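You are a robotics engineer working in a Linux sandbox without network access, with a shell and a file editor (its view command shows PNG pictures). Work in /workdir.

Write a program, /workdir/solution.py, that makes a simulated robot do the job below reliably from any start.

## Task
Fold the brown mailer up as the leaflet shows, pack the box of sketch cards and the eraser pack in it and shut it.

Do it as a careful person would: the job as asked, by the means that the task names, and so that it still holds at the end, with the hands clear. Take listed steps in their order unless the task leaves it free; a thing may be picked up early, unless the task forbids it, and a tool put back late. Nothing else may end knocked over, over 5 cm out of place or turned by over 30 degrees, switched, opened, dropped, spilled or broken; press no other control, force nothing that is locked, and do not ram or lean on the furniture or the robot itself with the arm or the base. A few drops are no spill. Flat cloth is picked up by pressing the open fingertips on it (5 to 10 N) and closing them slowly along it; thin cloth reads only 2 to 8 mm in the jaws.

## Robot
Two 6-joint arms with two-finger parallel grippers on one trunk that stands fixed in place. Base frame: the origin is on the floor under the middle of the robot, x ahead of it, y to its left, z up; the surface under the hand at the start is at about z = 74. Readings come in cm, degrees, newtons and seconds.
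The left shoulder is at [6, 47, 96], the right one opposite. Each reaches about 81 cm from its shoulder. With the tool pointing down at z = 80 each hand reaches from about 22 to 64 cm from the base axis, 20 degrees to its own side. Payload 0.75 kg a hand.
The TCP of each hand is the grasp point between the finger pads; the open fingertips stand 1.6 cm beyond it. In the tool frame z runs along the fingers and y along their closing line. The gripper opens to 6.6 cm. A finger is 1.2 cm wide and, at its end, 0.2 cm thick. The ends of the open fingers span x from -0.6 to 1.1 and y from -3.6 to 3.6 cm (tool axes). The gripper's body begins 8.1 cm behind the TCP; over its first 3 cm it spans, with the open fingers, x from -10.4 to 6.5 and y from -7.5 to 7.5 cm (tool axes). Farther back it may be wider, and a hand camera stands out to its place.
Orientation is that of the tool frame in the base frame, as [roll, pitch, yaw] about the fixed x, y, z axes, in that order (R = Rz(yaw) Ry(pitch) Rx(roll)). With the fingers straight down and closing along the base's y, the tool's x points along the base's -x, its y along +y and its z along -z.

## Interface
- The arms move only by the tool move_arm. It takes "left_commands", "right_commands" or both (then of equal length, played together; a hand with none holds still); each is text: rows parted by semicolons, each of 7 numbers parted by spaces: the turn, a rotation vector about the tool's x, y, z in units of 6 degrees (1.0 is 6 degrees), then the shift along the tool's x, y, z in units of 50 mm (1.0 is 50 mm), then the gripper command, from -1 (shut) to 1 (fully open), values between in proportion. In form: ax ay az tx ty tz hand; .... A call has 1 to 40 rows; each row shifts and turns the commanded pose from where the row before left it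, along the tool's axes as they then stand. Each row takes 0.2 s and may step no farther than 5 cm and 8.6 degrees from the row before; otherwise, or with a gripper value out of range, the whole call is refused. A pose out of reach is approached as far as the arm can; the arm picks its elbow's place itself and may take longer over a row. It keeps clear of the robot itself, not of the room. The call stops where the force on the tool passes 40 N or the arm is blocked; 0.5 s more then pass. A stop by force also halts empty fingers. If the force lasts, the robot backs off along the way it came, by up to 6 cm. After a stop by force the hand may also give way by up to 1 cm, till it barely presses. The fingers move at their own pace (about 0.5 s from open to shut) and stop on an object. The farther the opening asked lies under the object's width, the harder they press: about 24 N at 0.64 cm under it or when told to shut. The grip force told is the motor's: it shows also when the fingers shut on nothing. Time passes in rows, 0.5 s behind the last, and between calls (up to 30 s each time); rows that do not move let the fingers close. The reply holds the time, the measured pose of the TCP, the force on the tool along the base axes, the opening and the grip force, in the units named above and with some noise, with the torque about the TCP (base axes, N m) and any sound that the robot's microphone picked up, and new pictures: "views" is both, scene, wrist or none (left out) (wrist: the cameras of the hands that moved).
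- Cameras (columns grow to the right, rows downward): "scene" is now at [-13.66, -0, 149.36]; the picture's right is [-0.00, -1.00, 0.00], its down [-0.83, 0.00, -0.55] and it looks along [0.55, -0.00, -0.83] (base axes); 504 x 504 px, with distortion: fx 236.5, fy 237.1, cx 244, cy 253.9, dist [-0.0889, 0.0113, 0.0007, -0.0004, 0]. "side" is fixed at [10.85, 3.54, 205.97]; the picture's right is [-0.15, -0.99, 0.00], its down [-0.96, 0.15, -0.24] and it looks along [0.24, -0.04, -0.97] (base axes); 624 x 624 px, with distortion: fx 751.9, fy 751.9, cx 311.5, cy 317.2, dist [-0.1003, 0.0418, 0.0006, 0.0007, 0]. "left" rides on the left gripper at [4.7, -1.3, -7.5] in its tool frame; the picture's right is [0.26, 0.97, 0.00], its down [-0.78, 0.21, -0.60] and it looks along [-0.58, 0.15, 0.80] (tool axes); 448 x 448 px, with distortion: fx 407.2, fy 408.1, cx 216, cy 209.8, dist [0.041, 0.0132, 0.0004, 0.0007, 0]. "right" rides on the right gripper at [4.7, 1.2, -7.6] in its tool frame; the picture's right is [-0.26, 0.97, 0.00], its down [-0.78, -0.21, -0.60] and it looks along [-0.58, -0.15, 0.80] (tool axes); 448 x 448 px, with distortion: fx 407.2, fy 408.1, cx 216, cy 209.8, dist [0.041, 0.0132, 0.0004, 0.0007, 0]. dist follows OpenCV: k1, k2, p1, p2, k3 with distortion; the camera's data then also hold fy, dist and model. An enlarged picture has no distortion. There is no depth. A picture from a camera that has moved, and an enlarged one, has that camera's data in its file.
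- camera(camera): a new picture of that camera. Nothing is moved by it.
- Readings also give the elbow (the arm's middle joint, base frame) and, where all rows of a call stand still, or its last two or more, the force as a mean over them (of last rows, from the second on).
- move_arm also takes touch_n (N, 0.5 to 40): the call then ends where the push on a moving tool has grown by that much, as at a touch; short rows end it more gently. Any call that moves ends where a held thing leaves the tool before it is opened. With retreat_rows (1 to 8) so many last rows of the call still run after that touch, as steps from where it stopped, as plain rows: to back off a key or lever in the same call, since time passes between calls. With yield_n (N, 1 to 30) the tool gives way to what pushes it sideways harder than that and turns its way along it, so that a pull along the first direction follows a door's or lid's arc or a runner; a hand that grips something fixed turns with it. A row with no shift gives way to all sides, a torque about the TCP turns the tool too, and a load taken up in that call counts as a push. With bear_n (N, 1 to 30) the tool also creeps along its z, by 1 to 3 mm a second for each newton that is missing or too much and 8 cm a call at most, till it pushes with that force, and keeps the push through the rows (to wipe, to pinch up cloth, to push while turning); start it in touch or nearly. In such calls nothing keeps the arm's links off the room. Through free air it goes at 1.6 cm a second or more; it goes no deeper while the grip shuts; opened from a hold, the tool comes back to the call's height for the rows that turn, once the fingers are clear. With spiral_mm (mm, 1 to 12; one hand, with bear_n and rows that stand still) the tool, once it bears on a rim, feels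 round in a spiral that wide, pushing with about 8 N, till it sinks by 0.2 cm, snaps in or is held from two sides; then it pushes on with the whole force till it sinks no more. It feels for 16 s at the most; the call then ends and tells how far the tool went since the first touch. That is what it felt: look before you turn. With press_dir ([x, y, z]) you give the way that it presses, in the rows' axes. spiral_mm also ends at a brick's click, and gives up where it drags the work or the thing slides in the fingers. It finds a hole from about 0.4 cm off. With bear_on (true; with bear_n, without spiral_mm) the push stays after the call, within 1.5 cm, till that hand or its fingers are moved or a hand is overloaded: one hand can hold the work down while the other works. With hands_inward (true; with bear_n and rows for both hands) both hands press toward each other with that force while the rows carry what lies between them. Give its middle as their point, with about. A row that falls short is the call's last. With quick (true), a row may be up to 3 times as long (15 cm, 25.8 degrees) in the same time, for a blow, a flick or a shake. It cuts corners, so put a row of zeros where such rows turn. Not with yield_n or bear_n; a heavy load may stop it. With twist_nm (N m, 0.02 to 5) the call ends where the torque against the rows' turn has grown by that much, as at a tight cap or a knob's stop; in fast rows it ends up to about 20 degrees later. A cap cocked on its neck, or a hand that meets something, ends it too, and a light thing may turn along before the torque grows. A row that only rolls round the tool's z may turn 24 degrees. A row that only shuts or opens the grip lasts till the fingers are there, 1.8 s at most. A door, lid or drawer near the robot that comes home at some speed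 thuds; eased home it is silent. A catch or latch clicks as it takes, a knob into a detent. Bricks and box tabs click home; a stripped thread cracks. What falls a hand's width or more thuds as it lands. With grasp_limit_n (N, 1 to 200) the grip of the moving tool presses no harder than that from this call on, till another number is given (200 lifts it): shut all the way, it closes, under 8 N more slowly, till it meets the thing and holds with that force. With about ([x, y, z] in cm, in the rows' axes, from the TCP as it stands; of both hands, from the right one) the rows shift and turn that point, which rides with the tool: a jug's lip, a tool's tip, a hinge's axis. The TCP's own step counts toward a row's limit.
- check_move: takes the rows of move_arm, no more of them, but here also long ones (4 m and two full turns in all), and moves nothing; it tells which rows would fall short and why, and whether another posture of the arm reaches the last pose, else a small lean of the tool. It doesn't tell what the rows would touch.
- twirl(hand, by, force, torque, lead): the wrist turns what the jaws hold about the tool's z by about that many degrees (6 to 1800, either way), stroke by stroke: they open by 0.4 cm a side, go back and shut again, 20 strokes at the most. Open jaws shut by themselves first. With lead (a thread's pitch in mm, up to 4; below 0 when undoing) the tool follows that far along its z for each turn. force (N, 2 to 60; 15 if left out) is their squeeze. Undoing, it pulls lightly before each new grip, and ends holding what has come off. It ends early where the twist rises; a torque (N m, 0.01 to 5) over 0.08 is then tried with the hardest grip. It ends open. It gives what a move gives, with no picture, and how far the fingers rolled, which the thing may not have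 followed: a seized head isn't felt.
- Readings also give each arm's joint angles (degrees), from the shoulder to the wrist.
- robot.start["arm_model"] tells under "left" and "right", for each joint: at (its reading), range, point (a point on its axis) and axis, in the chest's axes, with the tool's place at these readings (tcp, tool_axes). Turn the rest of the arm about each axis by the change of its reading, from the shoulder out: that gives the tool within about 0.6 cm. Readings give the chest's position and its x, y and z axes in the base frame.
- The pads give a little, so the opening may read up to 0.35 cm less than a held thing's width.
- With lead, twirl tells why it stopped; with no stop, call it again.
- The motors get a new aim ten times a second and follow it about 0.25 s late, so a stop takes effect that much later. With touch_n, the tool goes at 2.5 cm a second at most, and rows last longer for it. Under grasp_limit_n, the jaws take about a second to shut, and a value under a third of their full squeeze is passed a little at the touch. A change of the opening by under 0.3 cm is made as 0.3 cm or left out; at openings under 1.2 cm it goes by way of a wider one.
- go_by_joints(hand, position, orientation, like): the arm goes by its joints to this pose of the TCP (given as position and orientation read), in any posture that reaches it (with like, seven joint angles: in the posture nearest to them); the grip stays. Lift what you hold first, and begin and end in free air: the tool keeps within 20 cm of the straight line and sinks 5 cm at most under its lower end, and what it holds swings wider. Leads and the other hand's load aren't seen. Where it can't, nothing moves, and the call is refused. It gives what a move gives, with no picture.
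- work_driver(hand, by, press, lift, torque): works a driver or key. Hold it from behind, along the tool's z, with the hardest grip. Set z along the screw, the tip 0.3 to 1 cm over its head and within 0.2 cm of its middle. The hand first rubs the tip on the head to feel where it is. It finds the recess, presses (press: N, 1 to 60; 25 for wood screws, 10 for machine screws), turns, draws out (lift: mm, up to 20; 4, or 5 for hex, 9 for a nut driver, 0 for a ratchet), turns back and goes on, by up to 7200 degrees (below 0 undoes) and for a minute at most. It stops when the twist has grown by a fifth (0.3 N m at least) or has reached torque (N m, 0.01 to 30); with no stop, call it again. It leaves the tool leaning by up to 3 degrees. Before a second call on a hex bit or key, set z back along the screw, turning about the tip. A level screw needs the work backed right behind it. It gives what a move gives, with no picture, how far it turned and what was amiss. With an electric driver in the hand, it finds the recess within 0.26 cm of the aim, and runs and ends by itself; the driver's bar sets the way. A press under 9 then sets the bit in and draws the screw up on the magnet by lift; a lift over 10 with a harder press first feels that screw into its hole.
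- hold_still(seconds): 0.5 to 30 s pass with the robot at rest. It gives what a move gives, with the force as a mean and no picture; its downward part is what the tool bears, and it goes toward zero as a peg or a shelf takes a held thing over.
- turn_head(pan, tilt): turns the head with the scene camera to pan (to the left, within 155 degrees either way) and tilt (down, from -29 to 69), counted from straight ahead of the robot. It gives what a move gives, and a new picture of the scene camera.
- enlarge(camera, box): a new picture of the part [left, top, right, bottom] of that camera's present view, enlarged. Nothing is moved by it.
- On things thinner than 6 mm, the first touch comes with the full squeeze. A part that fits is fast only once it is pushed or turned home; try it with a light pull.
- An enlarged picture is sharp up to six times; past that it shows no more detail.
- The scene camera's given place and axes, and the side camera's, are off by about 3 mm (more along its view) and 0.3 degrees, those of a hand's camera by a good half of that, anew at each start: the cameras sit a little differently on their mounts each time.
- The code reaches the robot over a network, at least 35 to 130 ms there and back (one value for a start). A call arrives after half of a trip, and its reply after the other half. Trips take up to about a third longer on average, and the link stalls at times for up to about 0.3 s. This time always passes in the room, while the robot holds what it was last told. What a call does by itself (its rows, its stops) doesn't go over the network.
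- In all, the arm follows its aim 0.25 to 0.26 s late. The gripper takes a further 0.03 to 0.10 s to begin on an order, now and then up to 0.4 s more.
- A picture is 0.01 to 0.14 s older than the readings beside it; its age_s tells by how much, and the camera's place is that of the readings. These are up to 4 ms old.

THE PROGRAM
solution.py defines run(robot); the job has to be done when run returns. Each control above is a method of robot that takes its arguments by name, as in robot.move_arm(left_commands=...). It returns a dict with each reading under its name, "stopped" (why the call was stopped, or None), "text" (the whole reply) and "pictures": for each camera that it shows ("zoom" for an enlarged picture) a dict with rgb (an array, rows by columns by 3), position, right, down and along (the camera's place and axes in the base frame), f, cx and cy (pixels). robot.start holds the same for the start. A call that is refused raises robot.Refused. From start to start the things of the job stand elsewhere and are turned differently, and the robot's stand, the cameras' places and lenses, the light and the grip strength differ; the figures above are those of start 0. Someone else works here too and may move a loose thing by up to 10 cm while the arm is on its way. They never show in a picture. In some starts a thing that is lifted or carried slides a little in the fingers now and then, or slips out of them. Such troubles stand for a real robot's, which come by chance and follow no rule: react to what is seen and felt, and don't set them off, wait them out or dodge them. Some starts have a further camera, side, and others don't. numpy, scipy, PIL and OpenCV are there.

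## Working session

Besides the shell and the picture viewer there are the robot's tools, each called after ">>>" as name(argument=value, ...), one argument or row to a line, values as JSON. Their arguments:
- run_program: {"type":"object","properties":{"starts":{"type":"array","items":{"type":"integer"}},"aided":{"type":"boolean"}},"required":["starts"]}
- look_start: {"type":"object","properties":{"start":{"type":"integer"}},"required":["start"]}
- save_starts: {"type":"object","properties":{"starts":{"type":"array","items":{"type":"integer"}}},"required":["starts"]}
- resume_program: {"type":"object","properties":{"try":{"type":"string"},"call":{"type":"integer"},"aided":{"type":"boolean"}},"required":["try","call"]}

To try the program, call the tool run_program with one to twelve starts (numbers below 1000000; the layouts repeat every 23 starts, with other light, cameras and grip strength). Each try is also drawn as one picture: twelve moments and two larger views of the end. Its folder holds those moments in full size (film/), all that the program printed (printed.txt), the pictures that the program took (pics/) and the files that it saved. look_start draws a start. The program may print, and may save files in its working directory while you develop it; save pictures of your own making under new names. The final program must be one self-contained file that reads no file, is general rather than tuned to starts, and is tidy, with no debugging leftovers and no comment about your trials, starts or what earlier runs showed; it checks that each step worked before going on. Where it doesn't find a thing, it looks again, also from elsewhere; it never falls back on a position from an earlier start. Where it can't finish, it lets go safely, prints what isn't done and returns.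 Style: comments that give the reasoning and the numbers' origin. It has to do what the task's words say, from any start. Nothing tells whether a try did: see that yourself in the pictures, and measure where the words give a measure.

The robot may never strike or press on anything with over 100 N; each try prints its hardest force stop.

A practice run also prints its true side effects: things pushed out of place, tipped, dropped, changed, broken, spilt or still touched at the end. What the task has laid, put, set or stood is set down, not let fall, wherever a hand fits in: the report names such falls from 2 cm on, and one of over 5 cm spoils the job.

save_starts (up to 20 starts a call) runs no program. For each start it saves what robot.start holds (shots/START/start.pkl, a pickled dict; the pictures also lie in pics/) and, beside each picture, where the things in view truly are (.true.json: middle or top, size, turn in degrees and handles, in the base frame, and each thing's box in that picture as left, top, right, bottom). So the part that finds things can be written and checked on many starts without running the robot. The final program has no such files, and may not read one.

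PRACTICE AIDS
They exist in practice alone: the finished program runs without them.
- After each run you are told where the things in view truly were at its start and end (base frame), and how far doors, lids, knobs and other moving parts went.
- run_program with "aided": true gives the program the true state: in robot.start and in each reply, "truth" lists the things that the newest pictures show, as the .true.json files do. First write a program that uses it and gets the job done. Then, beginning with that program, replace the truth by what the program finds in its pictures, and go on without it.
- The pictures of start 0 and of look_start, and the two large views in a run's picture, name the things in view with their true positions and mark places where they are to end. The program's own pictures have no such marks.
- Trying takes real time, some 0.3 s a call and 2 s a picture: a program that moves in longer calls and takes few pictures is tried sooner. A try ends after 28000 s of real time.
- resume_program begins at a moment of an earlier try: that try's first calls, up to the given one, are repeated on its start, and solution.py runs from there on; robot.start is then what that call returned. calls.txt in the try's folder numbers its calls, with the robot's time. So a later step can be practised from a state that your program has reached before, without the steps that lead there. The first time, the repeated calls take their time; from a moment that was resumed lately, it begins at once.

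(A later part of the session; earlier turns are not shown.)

```bash
cd /workdir; cat src/a_geom.py src/b_model.py src/c_arm.py
```

```text
import contextlib
import re
from functools import partial

import cv2
import numpy as np
from scipy.optimize import least_squares
from scipy.spatial.transform import Rotation

LEFT, RIGHT = 1, -1                     # a side is the sign of y (or v) on it
SIDES = (LEFT, RIGHT)
NAME = {LEFT: "left", RIGHT: "right"}
X, Y, Z = np.eye(3)
TABLE = 74.0                            # height of the table top


class Trouble(Exception):
    """A step did not work; the text says what is not done."""


# ---------------------------------------------------------------------------
# Geometry (cm and degrees; poses are 4 x 4 matrices)
# ---------------------------------------------------------------------------

def sin(a):
    return np.sin(np.radians(a))


def cos(a):
    return np.cos(np.radians(a))


def norm(v):
    return float(np.linalg.norm(v))


def unit(v):
    return np.asarray(v, float) / norm(v)


def turn(axis, degrees):
    return cv2.Rodrigues(unit(axis) * np.radians(degrees))[0]


def turn_vector(R):
    """The rotation vector of R, in degrees."""
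    return np.degrees(Rotation.from_matrix(R).as_rotvec())


def pose(p, R=np.eye(3)):
    T = np.eye(4)
    T[:3, :3], T[:3, 3] = R, p
    return T


def inv(T):
    return pose(-T[:3, :3].T @ T[:3, 3], T[:3, :3].T)


def apply(T, points):
    return np.asarray(points, float) @ T[:3, :3].T + T[:3, 3]


def about(point, R):
    """The motion that turns by R about a point."""
    return pose(point - R @ np.asarray(point, float), R)


def nudge(x, centre=np.zeros(3)):
    """A shift x[:3] with a turn by the rotation vector x[3:6] about centre."""
    R = cv2.Rodrigues(np.radians(np.asarray(x[3:6], float)))[0]
    return pose(x[:3] + centre - R @ centre, R)


def flat_pose(x, y, z, yaw):
    return pose([x, y, z], turn(Z, yaw))


def yaw_of(T):
    return float(np.degrees(np.arctan2(T[1, 0], T[0, 0])))


def between(A, B, f):
    R = cv2.Rodrigues(np.radians(turn_vector(A[:3, :3].T @ B[:3, :3])) * f)[0]
    return pose(A[:3, 3] + (B[:3, 3] - A[:3, 3]) * f, A[:3, :3] @ R)


# ---------------------------------------------------------------------------
# The mailer. Its frame lies on the table under the middle of the floor:
# u from the front wall to the lid, v to the left, w up. The outline was
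# measured in an enlarged picture of the flat blank, to about 0.3 mm.
# ---------------------------------------------------------------------------

CARD = 0.25             # thickness of the board
HALF_U = 5.9            # middle of the floor to the front and back creases
HALF_V = 9.3            # middle of the floor to the side creases
EAR_V = 9.0             # the ears' creases
WING_V = 8.27           # the lid wings' creases
TUCK_U = 22.65          # the tuck flap's crease
RIM_TOP = 5.6           # height of a finished side wall


class Panel:
    def __init__(self, parent, hinge, axis, outline):
        self.parent = parent
        self.hinge = np.array([*hinge, CARD / 2])
        self.axis = np.array(axis, float)       # positive angles fold the panel in
        self.outline = np.array(outline, float)


def make_panels():
    """Panels by name, each after its parent; those of one side as (name, side)."""
    def both_v(half):
        return half + [(u, -v) for u, v in half[::-1]]

    def both_u(half):
        return half + [(-u, v) for u, v in half[::-1]]

    panels = {
        "floor": Panel(None, (0, 0), Z, both_v([(-HALF_U, HALF_V), (HALF_U, HALF_V)])),
        "front": Panel("floor", (-HALF_U, 0), Y, both_v(
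            [(-5.9, 9.0), (-11.2, 9.0), (-11.2, 1.1), (-10.65, 0.95), (-10.25, 0.55), (-10.1, 0.01)])),
        "back": Panel("floor", (HALF_U, 0), -Y, both_v([(5.9, 9.0), (11.2, 9.0)])),
        "lid": Panel("back", (11.2, 0), -Y, both_v([(11.2, 8.27), (22.65, 8.27)])),
        "tuck": Panel("lid", (22.65, 0), -Y, both_v(
            [(22.65, 7.73), (25.14, 7.73), (25.95, 7.56), (26.67, 7.1), (27.15, 6.4), (27.33, 5.52)])),
    }
    ear = [(6.2, 9.0), (6.2, 14.02), (6.57, 14.42), (9.4, 14.42), (10.8, 11.97), (11.0, 9.0)]
    for s in SIDES:
        for name, parent, crease, outline in (
                ("outer", "floor", HALF_V, both_u([(5.9, 9.3), (6.06, 9.9), (6.06, 14.65)])),
                ("rim", ("outer", s), 14.65, both_u([(5.62, 14.65), (5.62, 15.3)])),
                ("inner", ("rim", s), 15.3, both_u(
                    [(5.62, 15.3), (5.33, 20.35), (4.3, 20.35), (4.05, 20.66), (2.15, 20.66), (1.9, 20.35)])),
                ("front ear", "front", EAR_V, [(-u, v) for u, v in ear]),
                ("back ear", "back", EAR_V, ear),
                ("wing", "lid", WING_V,
                 [(11.45, 8.27), (11.58, 8.9), (11.97, 9.62), (12.64, 10.36), (13.7, 11.18), (14.9, 11.9),
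                  (16.3, 12.56), (20.43, 12.56), (22.0, 8.27)])):
            panels[name, s] = Panel(parent, (0, s * crease), s * X, np.array(outline) * [1, s])
    return panels


PANELS = make_panels()
SLOTS = [np.array([(1.87, 8.43), (4.3, 8.43), (4.3, 8.89), (1.87, 8.89)]) * [a, b]
         for a in (1, -1) for b in (1, -1)]


def panel_frames(angles):
    """For each panel, the motion from where it lies in the flat blank to where it is folded."""
    frames = {}
    for name, panel in PANELS.items():
        frames[name] = np.eye(4) if panel.parent is None else \
            frames[panel.parent] @ about(panel.hinge, turn(panel.axis, angles.get(name, 0.0)))
    return frames


def folded(name, angles, u, v, above=0.0):
    """Where a point of a panel lies when folded; above counts from the middle of the board."""
    return apply(panel_frames(angles)[name], [u, v, CARD / 2 + above])


def lift(outline, w):
    return np.c_[outline, np.full(len(outline), w)]


# ---------------------------------------------------------------------------
# The arms
# ---------------------------------------------------------------------------

TIP = pose([0.25, 0.0, 1.55])   # the middle of the fingertips, in the tool frame
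OPEN = 6.6
DOWN = np.diag([-1.0, 1.0, -1.0])
# Measured on the arms: friction leaves each joint so many degrees behind its aim,
# the arm's weight puts it off by so many more, and it gives one radian to so many N m.
JOINT_LAG = np.array([0.28, 0.66, 0.45, 0.13, 0.12, 0.35])
JOINT_SAG = np.array([0.0, -0.6, 0.1, 0.0, -0.3, 0.0])
JOINT_STIFFNESS = np.array([65, 230, 220, 20, 95, 8])


def aim(side, out=0.0, back=0.0, spin=0.0):
    """A hand's orientation, mirrored for the right hand.

    From fingers down and closing along v, the hand spins about the vertical
    (at -90 the fingers close along u and the hand camera looks inward). Then
    the wrist leans back (to +u) and out (to the hand's own side).
    """
    return turn(X, -side * out) @ turn(Y, back) @ turn(Z, side * spin) @ DOWN


def mirrored(side, T):
    """The pose for either hand that matches the left hand's pose T."""
    return np.diag([1, side, 1, 1]) @ T @ np.diag([1, side, 1, 1])


def shifted(T, by):
    return pose(by) @ T


class Hand:
    """One arm. Its poses are those of the fingertips' middle, where they truly are."""

    def __init__(self, side, start):
        self.side, self.name = side, NAME[side]
        model = start["arm_model"][self.name]
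        chest = pose(start["chest position"], np.array(start["chest axes"]).T)
        self.real = [k for k, axis in enumerate(model["axis"]) if norm(axis) > 0.5]
        self.at = np.array(model["at"])[self.real]
        self.limits = np.array(model["range"])[self.real]
        self.points = apply(chest, model["point"])[self.real]
        self.axes = np.array([unit(model["axis"][k]) for k in self.real]) @ chest[:3, :3].T
        tool = Rotation.from_matrix(np.array(model["tool_axes"]).T).as_matrix()
        self.home = chest @ pose(model["tcp"], tool) @ TIP
        self.offsets = np.zeros(6)      # true joint angles minus their readings
        self.mount = np.eye(4)          # the hand camera's true pose in the frame of its given one
        self.opening = start[self.name + "_opening"]
        self.sag = JOINT_SAG.copy()
        self.read(start)
        self.adopt(self.forward(self.q_read + self.sag))

    def forward(self, q, jacobian=False):
        T, axes, points = np.eye(4), [], []
        for axis, point, angle in zip(self.axes, self.points, q - self.at):
            axes.append(T[:3, :3] @ axis)
            points.append(apply(T, point))
            T = T @ about(point, turn(axis, angle))
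        T = T @ self.home
        if not jacobian:
            return T
        return T, np.vstack([np.cross(axes, T[:3, 3] - np.array(points)).T, np.array(axes).T])

    def inverse(self, goal, q):
        """The joint angles near q that reach goal, or come closest (damped Newton steps)."""
        weight = np.array([1, 1, 1, 20, 20, 20])        # a radian counts as the hand's length
        for _ in range(60):
            T, J = self.forward(q, True)
            miss = weight * np.r_[goal[:3, 3] - T[:3, 3], np.radians(turn_vector(goal[:3, :3] @ T[:3, :3].T))]
            if norm(miss) < 1e-3:
                break
            J = J * weight[:, None]
            step = np.linalg.solve(J.T @ J + (0.02 + norm(miss)) * np.eye(6), J.T @ miss)
            q = q + np.degrees(step) * min(1.0, 0.3 / np.abs(step).max())
        return q

    def posture(self, goal):
        """The joint angles for goal that lie within the joints' ranges, with the wrist bent down."""
        q = self.q_goal + self.offsets
        for f in (0.25, 0.5, 0.75, 1):
            q = self.inverse(between(self.goal, goal, f), q)
        if q[4] < 0:
            q = q * [1, 1, 1, 1, -1, 1] + [0, 0, 0, 180, 0, 180]
        return self.inverse(goal, (q + 180) % 360 - 180)

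    def swing(self, goal):
        """Waypoints to goal, on a straight line, that turn the hand the way round that its joints allow."""
        start, first, last = self.goal, self.q_goal + self.offsets, self.posture(goal)
        count = int(np.abs(last - first).max() / 25) + 1
        return [pose(between(start, goal, f)[:3, 3], self.forward(first + (last - first) * f)[:3, :3])
                for f in (np.arange(count) + 1) / count]

    def read(self, reply):
        R = Rotation.from_euler("xyz", reply[self.name + "_orientation"], degrees=True).as_matrix()
        self.reading = pose(reply[self.name + "_position"], R) @ TIP
        # The pose is given more finely than the joint angles.
        self.q_read = self.inverse(self.reading, np.array(reply[self.name + "_joint angles"])[self.real])
        self.width = reply[self.name + "_opening"]
        self.force = np.array(reply[self.name + "_force"])

    def adopt(self, sent):
        """Go on from the present pose; sent is the pose that the robot takes for commanded."""
        self.sent, self.q_goal = sent, self.q_read
        self.way, self.push = np.zeros(6), np.zeros(3)

    @property
    def now(self):
        return self.forward(self.q_read + self.offsets)

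    @property
    def goal(self):
        return self.forward(self.q_goal + self.offsets)

    @property
    def lag(self):
        """From where the fingertips are to where they are meant to be."""
        return self.goal[:3, 3] - self.now[:3, 3]

    def command(self, goal, opening, push):
        """The pose to ask for, so that the fingertips get to goal and push with a force there.

        Each joint is aimed ahead by its friction, its sag and its share of the push.
        """
        q = self.inverse(goal, self.q_goal + self.offsets) - self.offsets
        self.way = np.clip(self.way + (q - self.q_goal) / 0.1, -1, 1)
        torques = push @ self.forward(q + self.offsets, True)[1][:3] / 100
        self.q_goal, self.opening, self.push = q, opening, push
        return self.forward(q + self.sag + JOINT_LAG * self.way + np.degrees(torques / JOINT_STIFFNESS))


def row(A, B, opening):
    """The row of move_arm that takes the fingertips from A to B."""
    step = TIP @ inv(A) @ B @ inv(TIP)
    return [*turn_vector(step[:3, :3]) / 6, *step[:3, 3] / 5, np.clip(2 * opening / OPEN - 1, -1, 1)]


def split(starts, aims):
    """Add aims (for each hand a pose and an opening) in between, as a row may span 5 cm and 8.6 degrees."""
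    parted = []
    for ends in aims:
        rows = [row(A, *end) for A, end in zip(starts, ends)]
        parts = 1 + int(max(max(norm(r[:3]) / 1.4, norm(r[3:6]) / 0.97) for r in rows))
        parted += [[(between(A, B, (n + 1) / parts), opening) for A, (B, opening) in zip(starts, ends)]
                   for n in range(parts)]
        starts = [B for B, _ in ends]
    return parted


def finger(T, opening, way):
    """The hand's pose that puts one finger, the one on the side of the direction way, at T."""
    return T @ pose([0, -np.sign(T[:3, 1] @ way) * opening / 2, 0])


class Arms:
    def __init__(self, robot):
        self.robot = robot
        self.hands = {s: Hand(s, robot.start) for s in SIDES}
        self.carrying = None            # the side of a hand that carries a thing

    def __getitem__(self, side):
        return self.hands[side]

    def move(self, paths, grip=None, push=None, speed=3.5, rest=0, free=False, **options):
        """Move the hands through their waypoints together, by up to speed cm a row.

        paths gives each moving side a pose or a list of them. grip gives sides the
        opening, and push the force that they are to exert, as one value or one for
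        each waypoint; both last till they are changed. After a move that ends free,
        what is left of the miss is taken for sag.
        """
        def listed(value):
            return value if isinstance(value, list) else [value]

        grip, push = grip or {}, push or {}
        sides = [s for s in SIDES if s in paths or s in grip or s in push]
        tracks = {s: [[self[s].goal] + listed(paths.get(s, [])), [self[s].push] + listed(push.get(s, [])),
                      [self[s].opening] + listed(grip.get(s, []))] for s in sides}
        rows = {s: [] for s in sides}
        for k in range(max(2, *(len(p) for s in sides for p in tracks[s])) - 1):
            ends = {s: [p[min(i, len(p) - 1)] for p in tracks[s] for i in (k, k + 1)] for s in sides}
            count = max(max(norm(B[:3, 3] - A[:3, 3]) / speed, norm(G - F) / 6, abs(b - a) / 2.5,
                            norm(turn_vector(A[:3, :3].T @ B[:3, :3])) / min(6.5, 8 * speed))
                        for A, B, F, G, a, b in ends.values())
            count = max(1, int(np.ceil(count - 1e-6)))
            for s, (A, B, F, G, a, b) in ends.items():
                rows[s] += [(between(A, B, f), a + (b - a) * f, F + (G - F) * f) for f in (np.arange(count) + 1) / count]
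        reply = self.play({s: r + r[-1:] * (rest + free) for s, r in rows.items()}, options)
        for s in sides if free else ():
            self[s].sag = self[s].sag + 0.4 * np.clip(self[s].q_goal - self[s].q_read, -0.6, 0.6)
        return reply

    def play(self, stages, options):
        """Send stages (pose, opening, push) as rows, 40 to a call."""
        sides = list(stages)
        aims = [[(self[s].command(*stage[k]), stage[k][1]) for k, s in enumerate(sides)]
                for stage in zip(*stages.values())]
        for _ in range(60):
            aims = split([self[s].sent for s in sides], aims)
            batch, commands = aims[:40], {}
            for k, s in enumerate(sides):
                starts = [self[s].sent] + [r[k][0] for r in batch]
                commands[NAME[s] + "_commands"] = "; ".join(
                    " ".join("%.5f" % n for n in row(A, *r[k])) for A, r in zip(starts, batch))
            try:
                reply = self.robot.move_arm(**commands, **options)
            except self.robot.Refused as refusal:
                for s in sides:
                    self[s].adopt(self[s].sent)
                raise Trouble("a move was refused: %s" % refusal)
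            self.take(reply)
            why = reply["stopped"] or ""
            # Card that springs off a finger ends the call as a lost load does; the rows go on from there.
            sprung = re.match(r"stopped in row (\d+).*left the tool", why)
            for k, s in enumerate(sides):
                self[s].sent = self[s].reading if why else batch[-1][k][0]
            short = [text for key, text in reply.items() if key.startswith(("left hand", "right hand"))]
            if short or why and (self.carrying or not sprung):
                for s in sides:
                    self[s].adopt(self[s].reading)
                raise Trouble("a move was cut short: %s" % (why or short[0]))
            aims = aims[int(sprung.group(1)) - 1 if sprung else 40:]
            if not aims:
                return reply
        raise Trouble("a move was stopped again and again")

    def settle(self):
        """A stop may leave the commanded poses elsewhere than noted; in free air the miss shows where."""
        for hand in self.hands.values():
            if norm(hand.lag) > 0.6:
                hand.adopt(hand.forward(hand.q_read + hand.sag))

    def take(self, reply):
        for hand in self.hands.values():
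            hand.read(reply)
```

```bash
cd /workdir; cat src/d_vision.py src/d_w_fit.py
```

```text
# ---------------------------------------------------------------------------
# Pictures
# ---------------------------------------------------------------------------

class View:
    """A picture with its lens and the camera's given pose."""

    def __init__(self, picture):
        self.rgb = np.asarray(picture["rgb"])
        self.size = self.rgb.shape[0]
        self.f = np.array([picture["f"], picture.get("fy", picture["f"])], float)
        self.centre = np.array([picture["cx"], picture["cy"]], float)
        self.dist = picture.get("dist")
        axes = np.array([picture["right"], picture["down"], picture["along"]], float).T
        self.given = pose(picture["position"], Rotation.from_matrix(axes).as_matrix())
        self.pose = self.given
        smooth = cv2.GaussianBlur(self.rgb.astype(np.float32), (0, 0), 1.0)
        total = smooth.sum(2) + 12
        self.bright = total / 3
        self.warm = (smooth[..., 0] - smooth[..., 1]) / total      # brown card high, green table low
        self.cool = (smooth[..., 2] - smooth[..., 1]) / total
        self.brown = self.warm - 0.8 * self.cool        # high for card alone: green, grey and white come out alike

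    def pixels(self, Q):
        """Where points in the camera's frame show."""
        p = Q[..., :2] / np.maximum(Q[..., 2:], 0.5)
        if self.dist is not None:
            k1, k2, p1, p2, k3 = self.dist
            x, y = p[..., 0], p[..., 1]
            r = np.minimum(x * x + y * y, 2.5)
            gain = 1 + r * (k1 + r * (k2 + r * k3))
            p = np.stack([x * gain + 2 * p1 * x * y + p2 * (r + 2 * x * x),
                          y * gain + 2 * p2 * x * y + p1 * (r + 2 * y * y)], -1)
        return p * self.f + self.centre

    def project(self, points):
        return self.pixels(apply(inv(self.pose), points))

    def sixteenths(self, points, scale=1.0):
        """Pixels in the form that OpenCV draws with."""
        return np.round(np.clip((self.project(points) + 0.5) * scale - 0.5, -5e3, 5e3) * 16).astype(np.int32)

    def covered(self, outlines, scale=1.0):
        drawn = np.zeros((round(self.size * scale),) * 2, np.uint8)
        for outline in outlines:
            cv2.fillPoly(drawn, [self.sixteenths(outline, scale)], 1, shift=4)
        return drawn > 0

    def borrowed(self, other, mask):
        """A mask of another enlarged view from the same place, as it lies in this one."""
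        K, L = (np.array([[v.f[0], 0, v.centre[0]], [0, v.f[1], v.centre[1]], [0, 0, 1]]) for v in (self, other))
        H = K @ self.given[:3, :3].T @ other.given[:3, :3] @ np.linalg.inv(L)
        return cv2.warpPerspective(mask.astype(np.uint8), H, (self.size, self.size)) > 0


def sample(image, px):
    px = px.astype(np.float32)
    return cv2.remap(image, px[..., 0], px[..., 1], cv2.INTER_LINEAR,
                     borderMode=cv2.BORDER_CONSTANT, borderValue=(np.nan,) * 4)


def blank_rim():
    """Points along the flat blank's cut edges, with their outward normals."""
    scale, shift = 20, np.array([14, 22])
    mask = np.zeros((45 * scale, 45 * scale), np.uint8)
    outlines = [p.outline for p in PANELS.values()] + SLOTS
    for k, outline in enumerate(outlines):
        cv2.fillPoly(mask, [np.round((outline + shift) * scale * 16).astype(np.int32)], int(k < len(PANELS)), shift=4)

    def card(points):
        cell = np.round((points + shift) * scale).astype(int)
        return mask[cell[:, 1], cell[:, 0]] > 0

    points, normals = [], []
    for outline in outlines:
        for a, b in zip(outline, np.roll(outline, -1, 0)):
            count = int(norm(b - a) / 0.35)
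            if count < 2:
                continue
            along = a + (b - a) * ((np.arange(count) + 0.5) / count)[:, None]
            for n in unit([b[1] - a[1], a[0] - b[0]]) * np.array([[1], [-1]]):
                cut = card(along - 0.15 * n) & ~card(along + 0.15 * n) & ~card(along + 0.3 * n)
                points += list(along[cut])
                normals += [n] * int(cut.sum())
    return lift(np.array(points), CARD), lift(np.array(normals), 0)


RIM_POINTS, RIM_NORMALS = blank_rim()


def warmth_levels(view):
    """The warmth of the table and of the card, as the two clusters of the well lit pixels."""
    values = view.warm[view.bright > 0.5 * np.percentile(view.bright, 70)][::7]
    low, high = np.percentile(values, [3, 97])
    for _ in range(8):
        middle = (low + high) / 2
        low, high = np.median(values[values <= middle]), np.median(values[values > middle])
    return float(low), float(high)


GREY = (0.075, 0.035)       # how grey and white things differ from the table, in warmth and coolness
BLUE = (-0.12, 0.155)       # and how the eraser pack does


class Palette:
    """The colours of table and card in one camera, from a view of the flat blank; each camera has its own cast."""

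    def __init__(self, view):
        lit = view.bright > 0.5 * np.percentile(view.bright, 70)
        table, card = (lit & (np.abs(view.warm - level) < 0.02) for level in warmth_levels(view))
        self.warm, self.cool, self.bright, self.brown = (
            float(np.median(image[table])) for image in (view.warm, view.cool, view.bright, view.brown))
        self.card_brown = float(np.median(view.brown[card])) - self.brown

    def card(self, view):
        """1 where the view shows card (or wood), -1 where not."""
        return np.clip(5 * ((view.brown - self.brown) / self.card_brown - 0.6), -1, 1)

    def tinted(self, view, tint=(0.0, 0.0), within=0.04):
        """The same for a colour that differs from the table's by tint in warmth and coolness."""
        off = np.hypot(view.warm - self.warm - tint[0], view.cool - self.cool - tint[1])
        return np.clip(3 * (1 - off / within), -1, 1)

    def clear(self, view):
        """Where no part of the robot, which is grey or nearly black, hides the work."""
        light = view.bright / self.bright
        robot = (light < 0.85) & (self.tinted(view, GREY, 0.05) > 0) | (light < 0.45) & (self.tinted(view, GREY, 0.09) > 0)
        robot = cv2.morphologyEx((robot & (self.card(view) < 0)).astype(np.uint8), cv2.MORPH_OPEN, np.ones((7, 7)))
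        return cv2.dilate(robot, np.ones((7, 7))) == 0


def match_rim(view, C, reach, levels):
    """Seek the blank's edges within reach pixels of where the pose C (blank in camera) shows them.

    Returns the points on the blank, where they are seen, and the edge's normal there.
    """
    low, high = levels
    P = RIM_POINTS.copy()
    P[((inv(C)[:3, 3] - P) * RIM_NORMALS).sum(1) > 0, 2] = 0       # a cut face that shows ends at the table
    Q = apply(C, P)
    px = view.pixels(Q)
    along = view.pixels(apply(C, P + 0.05 * np.cross(Z, RIM_NORMALS))) - px
    n = along[:, ::-1] * [1, -1] / (np.linalg.norm(along, axis=1)[:, None] + 1e-9)
    n *= np.sign((n * (view.pixels(apply(C, P + 0.05 * RIM_NORMALS)) - px)).sum(1))[:, None]
    shown = (Q[:, 2] > 3) & (px > 3).all(1) & (px < view.size - 3).all(1)
    P, px, n = P[shown], px[shown], n[shown]
    if not len(P):
        return P, px, n
    steps = np.arange(-reach - 2, reach + 2.1, 0.5)
    line = px[:, None] + steps[None, :, None] * n[:, None]
    warm, bright = sample(view.warm, line), sample(view.bright, line)
    middle, dark = (low + high) / 2, 0.3 * np.percentile(view.bright, 70)
    edge = (warm[:, :-8] > middle) & (warm[:, 8:] < middle) & (warm[:, :-8] - warm[:, 8:] > 0.35 * (high - low)) \
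        & (np.minimum(bright[:, :-8], bright[:, 8:]) > dark)
    slope = np.nan_to_num(warm[:, 2:-6] - warm[:, 6:-2]) * edge
    peak = (slope > 0.8 * slope.max(1, keepdims=True)) \
        & (np.abs(np.arange(slope.shape[1]) - slope.argmax(1)[:, None]) < 5)
    offset = (slope * peak * steps[4:-4]).sum(1) / ((slope * peak).sum(1) + 1e-9)
    found = slope.max(1) > 0
    return P[found], (px + offset[:, None] * n)[found], n[found]


def fit_blank(view, C, slide=0):
    """The flat blank's pose in the camera's frame, from the guess C, and the edge points that fit.

    With slide, the guess may be so many pixels off.
    """
    levels = low, high = warmth_levels(view)
    if slide:
        seen = np.clip((view.warm - (low + high) / 2) / (high - low) * 3, -1, 1) \
            * (view.bright > 0.4 * np.percentile(view.bright, 70))
        drawn = np.full((view.size + 2 * slide,) * 2, -1, np.float32)
        for panel in PANELS.values():
            Q = apply(C, lift(panel.outline, CARD))
            if Q[:, 2].min() > 2:
                cv2.fillPoly(drawn, [np.round(np.clip(view.pixels(Q), -5e3, 5e3) + slide).astype(np.int32)], 1)
        score = cv2.matchTemplate(drawn, seen.astype(np.float32), cv2.TM_CCORR)
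        dy, dx = np.degrees((np.array(np.unravel_index(score.argmax(), score.shape)) - slide) / view.f[0])
        C = nudge([0, 0, 0, dy, -dx, 0]) @ C
    for reach in (25, 18, 12, 8, 5, 4, 3) if slide else (8, 5, 4, 3):
        P, px, n = match_rim(view, C, reach, levels)
        if len(P) < 30:
            return C, (P[:0], px[:0], n[:0])
        Q = apply(C, P)
        fit = least_squares(lambda x: ((view.pixels(apply(nudge(x, Q.mean(0)), Q)) - px) * n).sum(1), np.zeros(6),
                            loss="cauchy", f_scale=max(0.5, reach / 5), x_scale=[1, 1, 1, 3, 3, 3], max_nfev=20)
        C = nudge(fit.x, Q.mean(0)) @ C
    good = np.abs(fit.fun) < 1.5
    return C, (P[good], px[good], n[good])


GRID = 0.4          # cell size of maps of the table
GRID_X, GRID_Y = np.meshgrid(np.arange(-10, 105, GRID), np.arange(-75, 75, GRID), indexing="ij")


def from_above(view, image, z=TABLE):
    """An image of the view as a map of the plane at height z."""
    return np.nan_to_num(sample(image.astype(np.float32), view.project(np.dstack([GRID_X, GRID_Y, 0 * GRID_X + z]))))


def seek(seen, outlines, yaws):
    """Try a flat shape at every place of a map, and at some turns; a band of 2 cm round it must not show its colour.

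    Returns the best pose and its score, which is 1 where all agrees.
    """
    half, best = int(np.linalg.norm(np.vstack(outlines), axis=1).max() / GRID) + 6, (None, -np.inf)
    for yaw in yaws:
        drawn = np.zeros((2 * half + 1,) * 2, np.float32)
        for outline in outlines:
            px = (outline @ turn(Z, yaw)[:2, :2].T / GRID + half)[:, ::-1]
            cv2.fillPoly(drawn, [np.round(px).astype(np.int32)], 1)
        score = cv2.matchTemplate(seen, (2 * drawn - cv2.dilate(drawn, np.ones((11, 11)))) / drawn.sum(), cv2.TM_CCORR)
        cell = tuple(np.add(np.unravel_index(score.argmax(), score.shape), half))
        if score.max() > best[1]:
            best = flat_pose(GRID_X[cell], GRID_Y[cell], TABLE, yaw), float(score.max())
    return best


# ---------------------------------------------------------------------------
# Fitting the half folded mailer, and the things to be packed, to a picture
# ---------------------------------------------------------------------------

NAMES = list(PANELS)
CREASES = NAMES[1:]
OUTLINES = [(k, PANELS[name].outline) for k, name in enumerate(NAMES)]
CHART_SCALE, CHART_SHIFT = 20, np.array([14, 23])


def chart_of_blank():
    """A map of the flat blank that holds each panel's number, and -1 beside them."""
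    chart = np.full((46 * CHART_SCALE,) * 2, -1, np.int16)
    for k, outline in OUTLINES + [(-1, slot) for slot in SLOTS]:
        cv2.fillPoly(chart, [np.round((outline + CHART_SHIFT) * CHART_SCALE * 16).astype(np.int32)], k, shift=4)
    return chart


CHART = chart_of_blank()


def owner(points):
    cell = np.clip((points[..., :2] + CHART_SHIFT) * CHART_SCALE + 0.5, 0, len(CHART) - 1).astype(int)
    return CHART[cell[..., 1], cell[..., 0]]


def mailer_lines():
    """Short pieces of the cut edges (on both faces) and of the creases.

    Each has its panel, its middle, its span, and the normals of the two faces that meet in it.
    """
    pieces = []
    for k, outline in OUTLINES + [(0, slot) for slot in SLOTS]:
        corners = lift(outline, CARD / 2)
        for a, b in zip(corners, np.roll(corners, -1, 0)):
            count = int(np.ceil(norm(b - a) / 0.8))
            for p in a + (b - a) * ((np.arange(count) + 0.5) / count)[:, None]:
                out = np.cross(unit(b - a), Z)
                out = out if owner(p - 0.1 * out) == k else -out
                beyond = owner(p + 0.1 * out)
                if beyond >= 0 and NAMES[beyond] == PANELS[NAMES[k]].parent:
                    pieces.append((k, p, (b - a) / count, Z, -Z, True))
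                elif beyond < 0 or PANELS[NAMES[beyond]].parent != NAMES[k]:
                    pieces += [(k, p + face * CARD / 2, (b - a) / count, face, out, False) for face in (Z, -Z)]
    return [np.array(column) for column in zip(*pieces)]


LINE_PANEL, LINE_MIDDLE, LINE_SPAN, LINE_FACE, LINE_OUT, LINE_IS_CREASE = mailer_lines()


def frames_of(M, angles):
    return M @ np.array(list(panel_frames(angles).values()))


def outlines_of(frames):
    return [apply(frames[k], lift(outline, CARD / 2)) for k, outline in OUTLINES]


def hidden(frames, eye, points):
    """Whether a panel lies between the eye and each point."""
    R, t = frames[:, :3, :3], frames[:, None, :3, 3]
    start, way = (points - t) @ R, (eye - points) @ R
    share = (CARD / 2 - start[..., 2]) / (way[..., 2] + 1e-9)
    met = owner(start + share[..., None] * way) == np.arange(len(frames))[:, None]
    return (met & (share * np.linalg.norm(eye - points, axis=1) > 0.3)).any(0)


class Evidence:
    """What a view says about a shape: where it has edges of each direction, and where the shape's colour.

    Scores count the cm of edge and the square cm of area that agree with the picture, less those that do not.
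    """
    TURNS = 12

    def __init__(self, view, colour, known, point):
        self.view, self.eye, self.known = view, view.pose[:3, 3], known
        self.scale = view.f[0] / apply(inv(view.pose), point)[2]        # pixels to a cm
        self.colour = cv2.resize((colour * known).astype(np.float32), None, fx=0.5, fy=0.5, interpolation=cv2.INTER_AREA)
        slopes = [[cv2.Sobel(image, cv2.CV_32F, *way) / 8 for way in ((1, 0), (0, 1))]
                  for image in (np.log(view.bright + 10), 3 * view.brown)]
        self.sharp = []
        for a in np.arange(self.TURNS) * 180 / self.TURNS:
            across = np.sqrt(sum((gx * sin(a) - gy * cos(a)) ** 2 for gx, gy in slopes))
            across = np.maximum(0, across - 0.8 * cv2.GaussianBlur(across, (0, 0), 4))     # drops soft shadows
            self.sharp.append(((across / (across + 0.04) - 0.2) * known).astype(np.float32))
        self.soften(1.5)

    def soften(self, pixels):
        self.edges = np.array([cv2.GaussianBlur(image, (0, 0), pixels).ravel() for image in self.sharp])

    def lines(self, ends):
        """The lines are drawn into one image, so that an edge counts once however many of them lie on it."""
        px = self.view.sixteenths(ends)
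        turns = np.round(np.arctan2(*(px[:, 1] - px[:, 0]).T[::-1]) / np.pi * self.TURNS) % self.TURNS
        drawn = np.zeros((self.view.size,) * 2, np.uint8)
        for k in np.unique(turns):
            cv2.polylines(drawn, px[turns == k], False, int(k) + 1, 2, shift=4)
        at = np.flatnonzero(drawn > 0)
        return float(self.edges[drawn.ravel()[at] - 1, at].sum()) / self.scale / 2

    def area(self, outlines):
        return float(self.colour[self.view.covered(outlines, 0.5)].sum()) * 4 / self.scale ** 2


def climb(score, x, strides, rounds):
    """Change one number at a time for as long as the score rises; each round halves the strides."""
    x = np.array(x, float)
    best = score(x)
    for share in 0.5 ** np.arange(rounds):
        for _ in range(6):
            before = best
            for stride in np.diag(strides) * share:
                for way in (stride, -stride):
                    reached = best
                    for _ in range(12):
                        tried = score(x + way)
                        if tried <= best:
                            break
                        x, best = x + way, tried
                    if best > reached:
                        break
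            if best < before + 0.3:
                break
    return x, best


def moved(M, x):
    return M @ flat_pose(x[0], x[1], 0, x[2])


def mailer_score(evidence, M, angles):
    frames = frames_of(M, angles)
    R, t = frames[LINE_PANEL, :3, :3], frames[LINE_PANEL, :3, 3]
    middles, spans = np.einsum("nij,nj->ni", R, LINE_MIDDLE) + t, np.einsum("nij,nj->ni", R, LINE_SPAN)
    sight = np.einsum("nij,ni->nj", R, evidence.eye - middles)
    bent = np.abs([angles.get(name, 0) for name in NAMES]) > 25       # a flatter crease hardly shows
    shown = (bent[LINE_PANEL] | ~LINE_IS_CREASE) & (((sight * LINE_FACE).sum(1) > 0) | ((sight * LINE_OUT).sum(1) > 0))
    shown[shown] = ~hidden(frames, evidence.eye, middles[shown])
    ends = np.stack([middles - spans / 2, middles + spans / 2], 1)[shown]
    return evidence.lines(ends) + 0.7 * evidence.area(outlines_of(frames))


def fit_pose(evidence, M, angles):
    """The mailer's rough pose, with its creases as they are, and what the score has gained by it."""
    evidence.soften(2.5)
    x, best = climb(lambda x: mailer_score(evidence, moved(M, x), angles), np.zeros(3), [1, 1, 3], 3)
    return moved(M, x), best - mailer_score(evidence, M, angles)


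def fit_mailer(evidence, M, expected, creases):
    """The mailer's pose and angles. The creases named may have any angle, the others have changed little."""
    def score(M, angles):
        doubt = sum((0.06 if name in creases else 0.25) * min(abs(angles[name] - expected[name]), 25) for name in CREASES)
        return mailer_score(evidence, M, angles) - doubt

    def variants(angles, name, stride):
        """The narrow rim shows too little; it is taken to bend as much as the inner wall."""
        names = [name, ("rim", name[1])] if name[0] == "inner" else [name]
        return [{**angles, **dict.fromkeys(names, a)} for a in range(-32 if "ear" in name[0] else 0, 106, stride)]

    def refine(M, angles, names, stride):
        x, best = climb(lambda x: score(moved(M, x), {**angles, **dict(zip(names, x[3:]))}),
                        [0, 0, 0] + [angles[name] for name in names],
                        stride * np.array([0.07, 0.07, 0.2] + [1] * len(names)), 2)
        return moved(M, x), {**angles, **dict(zip(names, x[3:]))}, best

    def scan(M, angles):
        """Try the first crease over its whole range, each time with the best angles for the others."""
        evidence.soften(1.5)
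        states = variants(angles, creases[0], 5)
        for name in creases[1:]:
            states = [max(variants(state, name, 8), key=partial(score, M)) for state in states]
        states = sorted(states, key=partial(score, M))[-4:] + [angles]
        return max((refine(M, state, creases, 4) for state in states), key=lambda fit: fit[2])[:2]

    angles = expected
    for _ in range(3):
        M, before = fit_pose(evidence, M, angles)[0], angles
        if creases:
            M, angles = scan(M, angles)
        if max(abs(angles[name] - before[name]) for name in CREASES) < 12:
            break
    for blur, stride in ((1.5, 3), (0.6, 1)):
        evidence.soften(blur)
        M, angles, _ = refine(M, angles, [name for name in CREASES if name[0] != "rim"], stride)
    return M, angles


CORNERS = np.array([(a, b, c) for a in (-0.5, 0.5) for b in (-0.5, 0.5) for c in (0, 1)])
FACES = np.array([(0, 1, 3, 2), (4, 6, 7, 5), (0, 4, 5, 1), (2, 3, 7, 6), (1, 5, 7, 3)])       # wound round the outward normal


def faces_of(A, size, eye):
    """The faces of a small box that are turned to the eye."""
    faces = apply(A, CORNERS * size)[FACES]
    return faces[(np.cross(faces[:, 1] - faces[:, 0], faces[:, 2] - faces[:, 1]) * (eye - faces[:, 0])).sum(1) > 0]


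def fit_box(evidence, A, size):
    """A small box's pose on the plane that it lies on, from the guess A, and its score."""
    def score(x):
        faces = faces_of(moved(A, x), size, evidence.eye)
        ends = np.stack([faces, np.roll(faces, -1, 1)], 2).reshape(-1, 2, 3)
        return evidence.lines(ends) + evidence.area(faces)

    x = np.zeros(3)
    for blur, stride in ((3, 0.6), (1, 0.1)):
        evidence.soften(blur)
        x, best = climb(score, x, stride * np.array([1, 1, 12]), 3)
    return moved(A, x), best
```

```bash
cd /workdir; cat src/e_setup.py src/f_sight.py
```

```text
# ---------------------------------------------------------------------------
# Getting about, and calibrating on the flat blank
# ---------------------------------------------------------------------------

class Setup:
    def __init__(self, robot):
        self.robot = robot
        self.arms = Arms(robot)
        self.M = None                   # the mailer's pose
        self.angles = {name: 0.0 for name in PANELS if name != "floor"}     # its creases' angles
        self.latched = set()            # the sides whose walls were felt to be home
        self.head_fix = np.eye(4)       # the scene camera's true pose in the frame of its given one
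        self.palettes = {}              # by the side of a hand camera, and under 0 for the scene camera

    def place(self, side, u, v, w, R):
        """A hand pose in the mailer's frame; v counts toward the given side."""
        return self.M @ pose([u, side * v, w], R)

    def along(self, side, u, v, w):
        """A vector in the mailer's frame; v counts toward the given side."""
        return self.M[:3, :3] @ [u, side * v, w]

    def parked(self, side):
        """Here a hand hides nothing of the work from the scene camera."""
        return pose([32, side * 27, 104], aim(side, 10, 0, -60))

    def park(self, *sides):
        self.arms.move({s: self.arms[s].swing(self.parked(s)) for s in sides or SIDES})

    def leave(self, ways, **options):
        """Go by some waypoints to the parking places, without turning the hands further."""
        self.arms.move({s: way + [pose(self.parked(s)[:3, 3], way[-1][:3, :3])] for s, way in ways.items()}, **options)

    def come(self, ways, opening):
        """Turn each hand at its parking place, then go through its waypoints, which lie in free air."""
        turns = {s: self.arms[s].swing(pose(self.parked(s)[:3, 3], ways[s][0][:3, :3])) for s in ways}
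        count = max(map(len, turns.values()))
        self.arms.move({s: turns[s] + turns[s][-1:] * (count - len(turns[s])) + ways[s] for s in ways},
                       grip={s: opening for s in ways}, free=True)
        self.expect_at(*ways)
        self.expect_unmoved()

    def expect_at(self, *sides, within=1.0):
        for s in sides:
            if norm(self.arms[s].lag) > within:
                raise Trouble("the %s hand did not get where it was meant to" % NAME[s])

    def pinch(self, *sides):
        """Shut the fingers on a panel; it reads a little thinner than it is, or thicker while it lies askew."""
        self.arms.move({}, grip={s: 0 for s in sides}, rest=2)
        self.expect_card(*sides)

    def expect_card(self, *sides):
        if not all(0.1 < self.arms[s].width < 1.0 for s in sides):
            raise Trouble("a hand has no hold of the board")

    def hold(self, side, T, opening=0.0, force=14):
        """Hold the mailer down with the fingertips at T."""
        self.come({side: [shifted(T, 9 * Z), shifted(T, 1.2 * Z)]}, opening)
        self.arms.move({side: [T, T]}, push={side: [0 * Z, -force * Z]}, speed=0.6)
        self.expect_at(side)

    def unhold(self, side):
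        T = self.arms[side].goal
        self.leave({side: [T, shifted(T, 1.2 * Z), shifted(T, 8 * Z - 3 * T[:3, 2])]}, push={side: 0 * Z})

    def withdraw(self):
        """After a mishap: stop pushing, let go, back out and park; a hand that holds the mailer down goes last."""
        s, self.arms.carrying = self.arms.carrying, None
        with contextlib.suppress(Trouble):      # a held thing is first lowered till it rests on something
            while s and self.arms[s].width > 3 and self.arms[s].lag[2] > -0.5 and self.arms[s].goal[2, 3] > TABLE + 0.7:
                self.arms.move({s: shifted(self.arms[s].goal, -0.6 * Z)}, rest=1)
        for s in sorted(SIDES, key=lambda s: norm(self.arms[s].push)):
            hand = self.arms[s]
            if norm(hand.now[:3, 3] - self.parked(s)[:3, 3]) < 3:
                continue
            T = hand.now
            out = T @ pose(-6 * Z)
            for way in ([T, T], [out], [shifted(out, max(0, 94 - out[2, 3]) * Z)]):
                with contextlib.suppress(Trouble):
                    self.arms.move({s: way}, push={s: 0 * Z}, speed=1.2, grasp_limit_n=200,
                                   grip={s: [hand.opening] * (len(way) - 1) + [min(OPEN, hand.width + 1.0 * (len(way) > 1))]})
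            with contextlib.suppress(Trouble):
                self.leave({s: [hand.goal]})
        self.park()
        self.arms.settle()

    def zoom(self, points, margin):
        """An enlarged scene picture of some points, with a margin in cm round them."""
        px = self.head.project(np.reshape(points, (-1, 3)))
        low, high = px.min(0), px.max(0)
        half = (high - low).max() / 2 + margin * self.head.f[0] / 92        # the work is some 92 cm from the camera
        half = np.clip(half, self.head.size / 12, self.head.size / 2)       # more than six times shows no more
        x, y = np.clip((low + high) / 2, half, self.head.size - half)
        reply = self.robot.enlarge(camera="scene", box=[int(round(n)) for n in (x - half, y - half, x + half, y + half)])
        view = View(reply["pictures"]["zoom"])
        view.pose = view.given @ self.head_fix
        return view

    def overview(self):
        return self.zoom([47, 0, TABLE], 56)

    def hand_view(self, side, reply=None):
        hand = self.arms[side]
        reply = reply or self.robot.camera(camera=hand.name)
        view = View(reply["pictures"][hand.name])
        view.q, view.on_hand = hand.q_read, inv(hand.reading) @ view.given
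        view.pose = hand.now @ view.on_hand @ hand.mount
        return view

    def begin(self):
        self.arms.move({s: pose(np.maximum(self.arms[s].now[:3, 3], [-99, -99, 100]), self.arms[s].now[:3, :3])
                        for s in SIDES}, grip={s: OPEN for s in SIDES})
        self.park()
        for tilt in (54, 62, 44):
            self.head = View(self.robot.turn_head(pan=0, tilt=tilt)["pictures"]["scene"])
            view = self.zoom([42, 0, TABLE], 42)
            self.M, score = seek(from_above(view, Palette(view).card(view)), [o for _, o in OUTLINES], range(-90, 91, 3))
            if score > 0.6:
                return
        raise Trouble("the flat mailer was not found")

    def measure_blank(self):
        view = self.zoom(apply(self.M, [7, 0, 0]), 25)
        _, (P, px, n) = fit_blank(view, inv(view.pose) @ self.M, slide=15)
        if len(P) > 80:
            fit = least_squares(lambda x: ((view.project(apply(moved(self.M, x), P)) - px) * n).sum(1), np.zeros(3),
                                loss="cauchy")
            self.M = moved(self.M, fit.x)
        return view, (P, px, n)

    def hand_shots(self, side):
        """Views of the blank from six postures that differ as much as the work's will, with the edges found in them."""
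        shots = []
        for u, v, height, out, back, spin in ((2, 9, 21, 8, -5, 25), (4, 6, 15, 32, -12, -25), (1, 5, 22, 5, 0, -55),
                                              (0, 6, 12, 15, -22, -95), (-2, 8, 17, 20, 8, -140), (2, 9, 14, 5, 20, -100)):
            R = aim(side, out, back, spin)
            look = R @ [-0.58, 0, 0.8]          # the camera's axis; it sits 4.7 beside and 9.1 behind the fingertips
            target = self.M[:3, 3] + [u, side * v, 0]
            target[1] = side * max(side * target[1], 3)
            tip = target + look * (height + 8) / look[2] - R @ [4.7, 0, -9.1]
            tip[:2] = np.clip(tip[0], 26, 44), side * np.clip(side * tip[1], 0, 20)
            view = self.hand_view(side, self.arms.move({side: pose(tip, R)}, free=True, views="wrist"))
            _, edges = fit_blank(view, inv(view.pose) @ self.M, slide=70)
            if len(edges[0]) > 80:
                shots.append((view, edges))
        self.park(side)
        return shots

    def calibrate(self):
        """Find the arms' joint offsets and the cameras' true poses from their views of the flat blank.

        The readings alone put the fingertips up to 2 cm off; after this, hands and cameras agree to about 2 mm.
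        """
        for _ in range(3):
            self.begin()
            self.measure_blank()
            before, shots = self.M, {s: self.hand_shots(s) for s in SIDES}
            shots[0] = [self.measure_blank()]
            if min(len(shots[s]) for s in SIDES) >= 3 and len(shots[0][0][1][0]) > 80 and norm(self.M - before) < 0.2:
                break
        else:
            raise Trouble("the cameras got no steady view of the flat mailer")
        part = {0: slice(3, 9), LEFT: slice(9, 21), RIGHT: slice(21, 33)}
        # How far off each unknown is likely to be: the cameras as specified, the wrist's joints by some degrees.
        spread = np.r_[.3, .3, .6, .3, .3, .3, np.tile([1, .3, .3, 3, 3, 3, .15, .15, .4, .2, .2, .2], 2)]

        def misses(x):
            out = [x[3:] / spread]
            for s, views in shots.items():
                y = x[part[s]]
                for view, (P, px, n) in views:
                    camera = (self.arms[s].forward(view.q + y[:6]) @ view.on_hand if s else view.given) @ nudge(y[-6:])
                    seen = view.pixels(apply(inv(camera) @ moved(self.M, x), P[::2]))
                    out.append(0.3 * ((seen - px[::2]) * n[::2]).sum(1))
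            return np.concatenate(out)

        x = least_squares(misses, least_squares(misses, np.zeros(33), max_nfev=12).x, loss="soft_l1", max_nfev=12).x
        self.M, self.head_fix = moved(self.M, x), nudge(x[part[0]])
        for s in SIDES:
            self.arms[s].offsets, self.arms[s].mount = x[part[s]][:6], nudge(x[part[s]][6:])
        self.palettes = {s: Palette(max(views, key=lambda shot: len(shot[1][0]))[0]) for s, views in shots.items()}


# ---------------------------------------------------------------------------
# Looking at the room, the mailer and the things to be packed
# ---------------------------------------------------------------------------

class Item:
    """A thing to be packed: the hand that takes it, its colour, where it waits and where it goes in the tray."""

    def __init__(self, name, size, side, tint, brightness, waits, goes):
        self.name, self.size, self.side = name, np.array(size), side
        self.tint, self.brightness = tint, brightness
        self.waits, self.goes = waits, goes
        self.pose, self.on_edge = None, False

    def colour(self, view, palette):
        """1 where the view has the thing's tint, -1 where not."""
        return palette.tinted(view, self.tint, 0.62 * norm(self.tint))

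    def shape(self, on_edge):
        return self.size[[0, 2, 1]] if on_edge else self.size


def make_items():
    """Their brightness, against the table's, tells them from the grey robot and from the dark blue cup."""
    return (Item("the box of sketch cards", (9.2, 5.6, 1.8), RIGHT, GREY, 1.05, (50, -38, -25), (0.35, -2.4)),
            Item("the eraser pack", (5.6, 4.0, 1.8), LEFT, BLUE, 0.68, (27.5, 33, 80), (0.35, 3.4)))


GROUPS = ([[name] + [(name + " ear", s) for s in SIDES] for name in ("back", "front")]
          + [[("outer", s), ("inner", s)] for s in SIDES] + [["lid", "tuck"] + [("wing", s) for s in SIDES]])


class Sight(Setup):
    def survey(self):
        """Measure where the table begins, and where the wooden easel to the left and the leaflet behind the work stand."""
        view, palette = self.overview(), self.palettes[0]
        blank = cv2.dilate(view.covered(outlines_of(frames_of(self.M, {}))).astype(np.uint8), np.ones((5, 5))) > 0
        wood = (palette.card(view) > 0) & ~blank
        self.backdrop = view, cv2.dilate(wood.astype(np.uint8), np.ones((4, 4)))    # brown, as are the leaflet's drawings

        def least(values, where, otherwise):
            return float(values[where].min()) if where.any() else otherwise

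        easel = cv2.morphologyEx(from_above(view, wood), cv2.MORPH_OPEN, np.ones((5, 5))) > 0.5
        easel &= (GRID_X > 30) & (GRID_X < 57) & (GRID_Y > 15)
        self.easel_y = least(GRID_Y, easel, 55.0)
        self.easel_x = least(GRID_X, easel & (GRID_Y < self.easel_y + 8), 45.0)
        white = from_above(view, (palette.tinted(view, GREY) > 0) & (view.bright > 1.2 * palette.bright))
        white = (white * (GRID_Y < self.easel_y)).sum(1) * GRID > 20
        self.leaflet_x = least(GRID_X[:, 0], white & (GRID_X[:, 0] > 55), 85.0)
        green = from_above(view, (palette.tinted(view) > 0) & (view.bright > 0.6 * palette.bright))
        self.table_x = least(GRID_X[:, 0], (green * (GRID_Y > 15)).sum(1) * GRID > 12, 22.0)

    def room(self, P):
        """How far the nearest of some points keeps from the easel, the things beside it and the leaflet."""
        x, y, z = (P - [self.easel_x, self.easel_y, TABLE]).T
        return min(np.maximum.reduce([-x, x - 13, -y, z - 4.5]).min(),          # the easel's foot
                   np.maximum.reduce([7.5 - x, x - 12, -y, z - 16.5]).min(),    # its board
                   np.maximum.reduce([-13 - x, 9 - y, z - 6.5]).min(),          # the cup before it
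                   np.maximum(22 - y, z - 7).min(),                             # what lies farther left
                   (self.leaflet_x + 0.3 * z - P[:, 0]).min())                  # the leaflet leans back

    def card_evidence(self, M, angles, margin=3.5):
        view, palette = self.zoom(np.vstack(outlines_of(frames_of(M, angles))), margin), self.palettes[0]
        return Evidence(view, palette.card(view), palette.clear(view) & ~view.borrowed(*self.backdrop), M[:3, 3])

    def misfit(self, evidence, M, angles):
        """The area of card that shows beside the model, and of table that shows within it."""
        view, palette = evidence.view, self.palettes[0]
        covered = view.covered(outlines_of(frames_of(M, angles))).astype(np.uint8)
        slack = np.ones((2 * round(0.4 * evidence.scale) + 1,) * 2)
        wrong = (cv2.dilate(covered, slack) == 0) & (palette.card(view) > 0) \
            | (cv2.erode(covered, slack) > 0) & (palette.tinted(view) > 0)
        return (wrong & evidence.known).sum() / evidence.scale ** 2

    def look(self, creases=()):
        """Measure the mailer's pose and angles anew. Where the model does not fit, look wider and doubt all creases."""
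        M, angles = self.M, self.angles
        for margin, groups in ((3.5, [creases]), (3.5, [creases]), (16, GROUPS), (3.5, GROUPS)):
            evidence, before = self.card_evidence(M, angles, margin), M
            for group in groups:
                M, angles = fit_mailer(evidence, M, angles, group)
            if margin < 5 and norm(M[:3, 3] - before[:3, 3]) < 2.5 and self.misfit(evidence, M, angles) < 15:
                self.M, self.angles = M, angles
                return
        raise Trouble("the mailer is not in a shape that is recognised")

    def expect_unmoved(self):
        """Someone may have moved the mailer while the hands were on their way, unless one of them holds it down."""
        if not any(hand.push.any() for hand in self.arms.hands.values()):
            M, gain = fit_pose(self.card_evidence(self.M, self.angles), self.M, self.angles)
            if gain > 10 and (norm(M[:3, 3] - self.M[:3, 3]) > 0.7 or abs(yaw_of(inv(self.M) @ M)) > 3.5):
                raise Trouble("the mailer has been moved")

    def in_tray(self, A):
        u, v, _ = (inv(self.M) @ A)[:3, 3]
        return self.angles["front"] > 60 and abs(u) < HALF_U and abs(v) < HALF_V

    def find(self, item):
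        """Note where a thing lies. Where it is not seen, a hand may hide it: look again with the hands elsewhere."""
        palette = self.palettes[0]
        for aside in (0, 10, -9):
            if aside:
                self.park()
                self.arms.move({s: shifted(self.parked(s), [2, s * aside, 5]) for s in SIDES})
            view = self.overview()
            seen = from_above(view, (item.colour(view, palette) > 0) & (view.bright > item.brightness * palette.bright),
                              TABLE + item.size[2])
            seen *= (GRID_X > 21) & (GRID_X < self.leaflet_x - 1.5) & ((GRID_Y < self.easel_y - 1) | (GRID_X < self.easel_x))
            A, score = seek(seen, [(CORNERS * item.size)[FACES[-1], :2]], range(0, 180, 15))
            if score > 0.25:
                break
        else:
            raise Trouble("%s was not found" % item.name)
        view = self.zoom(A[:3, 3], 12)
        known = palette.clear(view)
        if self.in_tray(A):
            A = shifted(A, CARD * Z)
            known &= ~view.covered([outlines_of(frames_of(self.M, self.angles))[NAMES.index("front")]])
        evidence = Evidence(view, item.colour(view, palette), known, A[:3, 3])
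        fits = [(*fit_box(evidence, moved(A, [0, 0, yaw]), item.shape(on_edge)), on_edge)
                for on_edge in (False, True) for yaw in (0, 60, 120)]
        item.pose, _, item.on_edge = max(fits, key=lambda fit: fit[1] - 4 * fit[2])
        if aside:
            self.park()

    def close_look(self, item):
        """A thing's pose as the hand above it sees it: the open fingers clear the box of cards by only 5 mm."""
        view, palette = self.hand_view(item.side), self.palettes[item.side]
        evidence = Evidence(view, item.colour(view, palette), palette.clear(view), item.pose[:3, 3])
        A, score = fit_box(evidence, item.pose, item.shape(item.on_edge))
        if score < 0.4 * item.shape(item.on_edge)[:2].prod() or norm(A[:3, 3] - item.pose[:3, 3]) > 2 \
                or abs(yaw_of(inv(item.pose) @ A)) > 15:
            raise Trouble("%s has been moved" % item.name)
        return A
```

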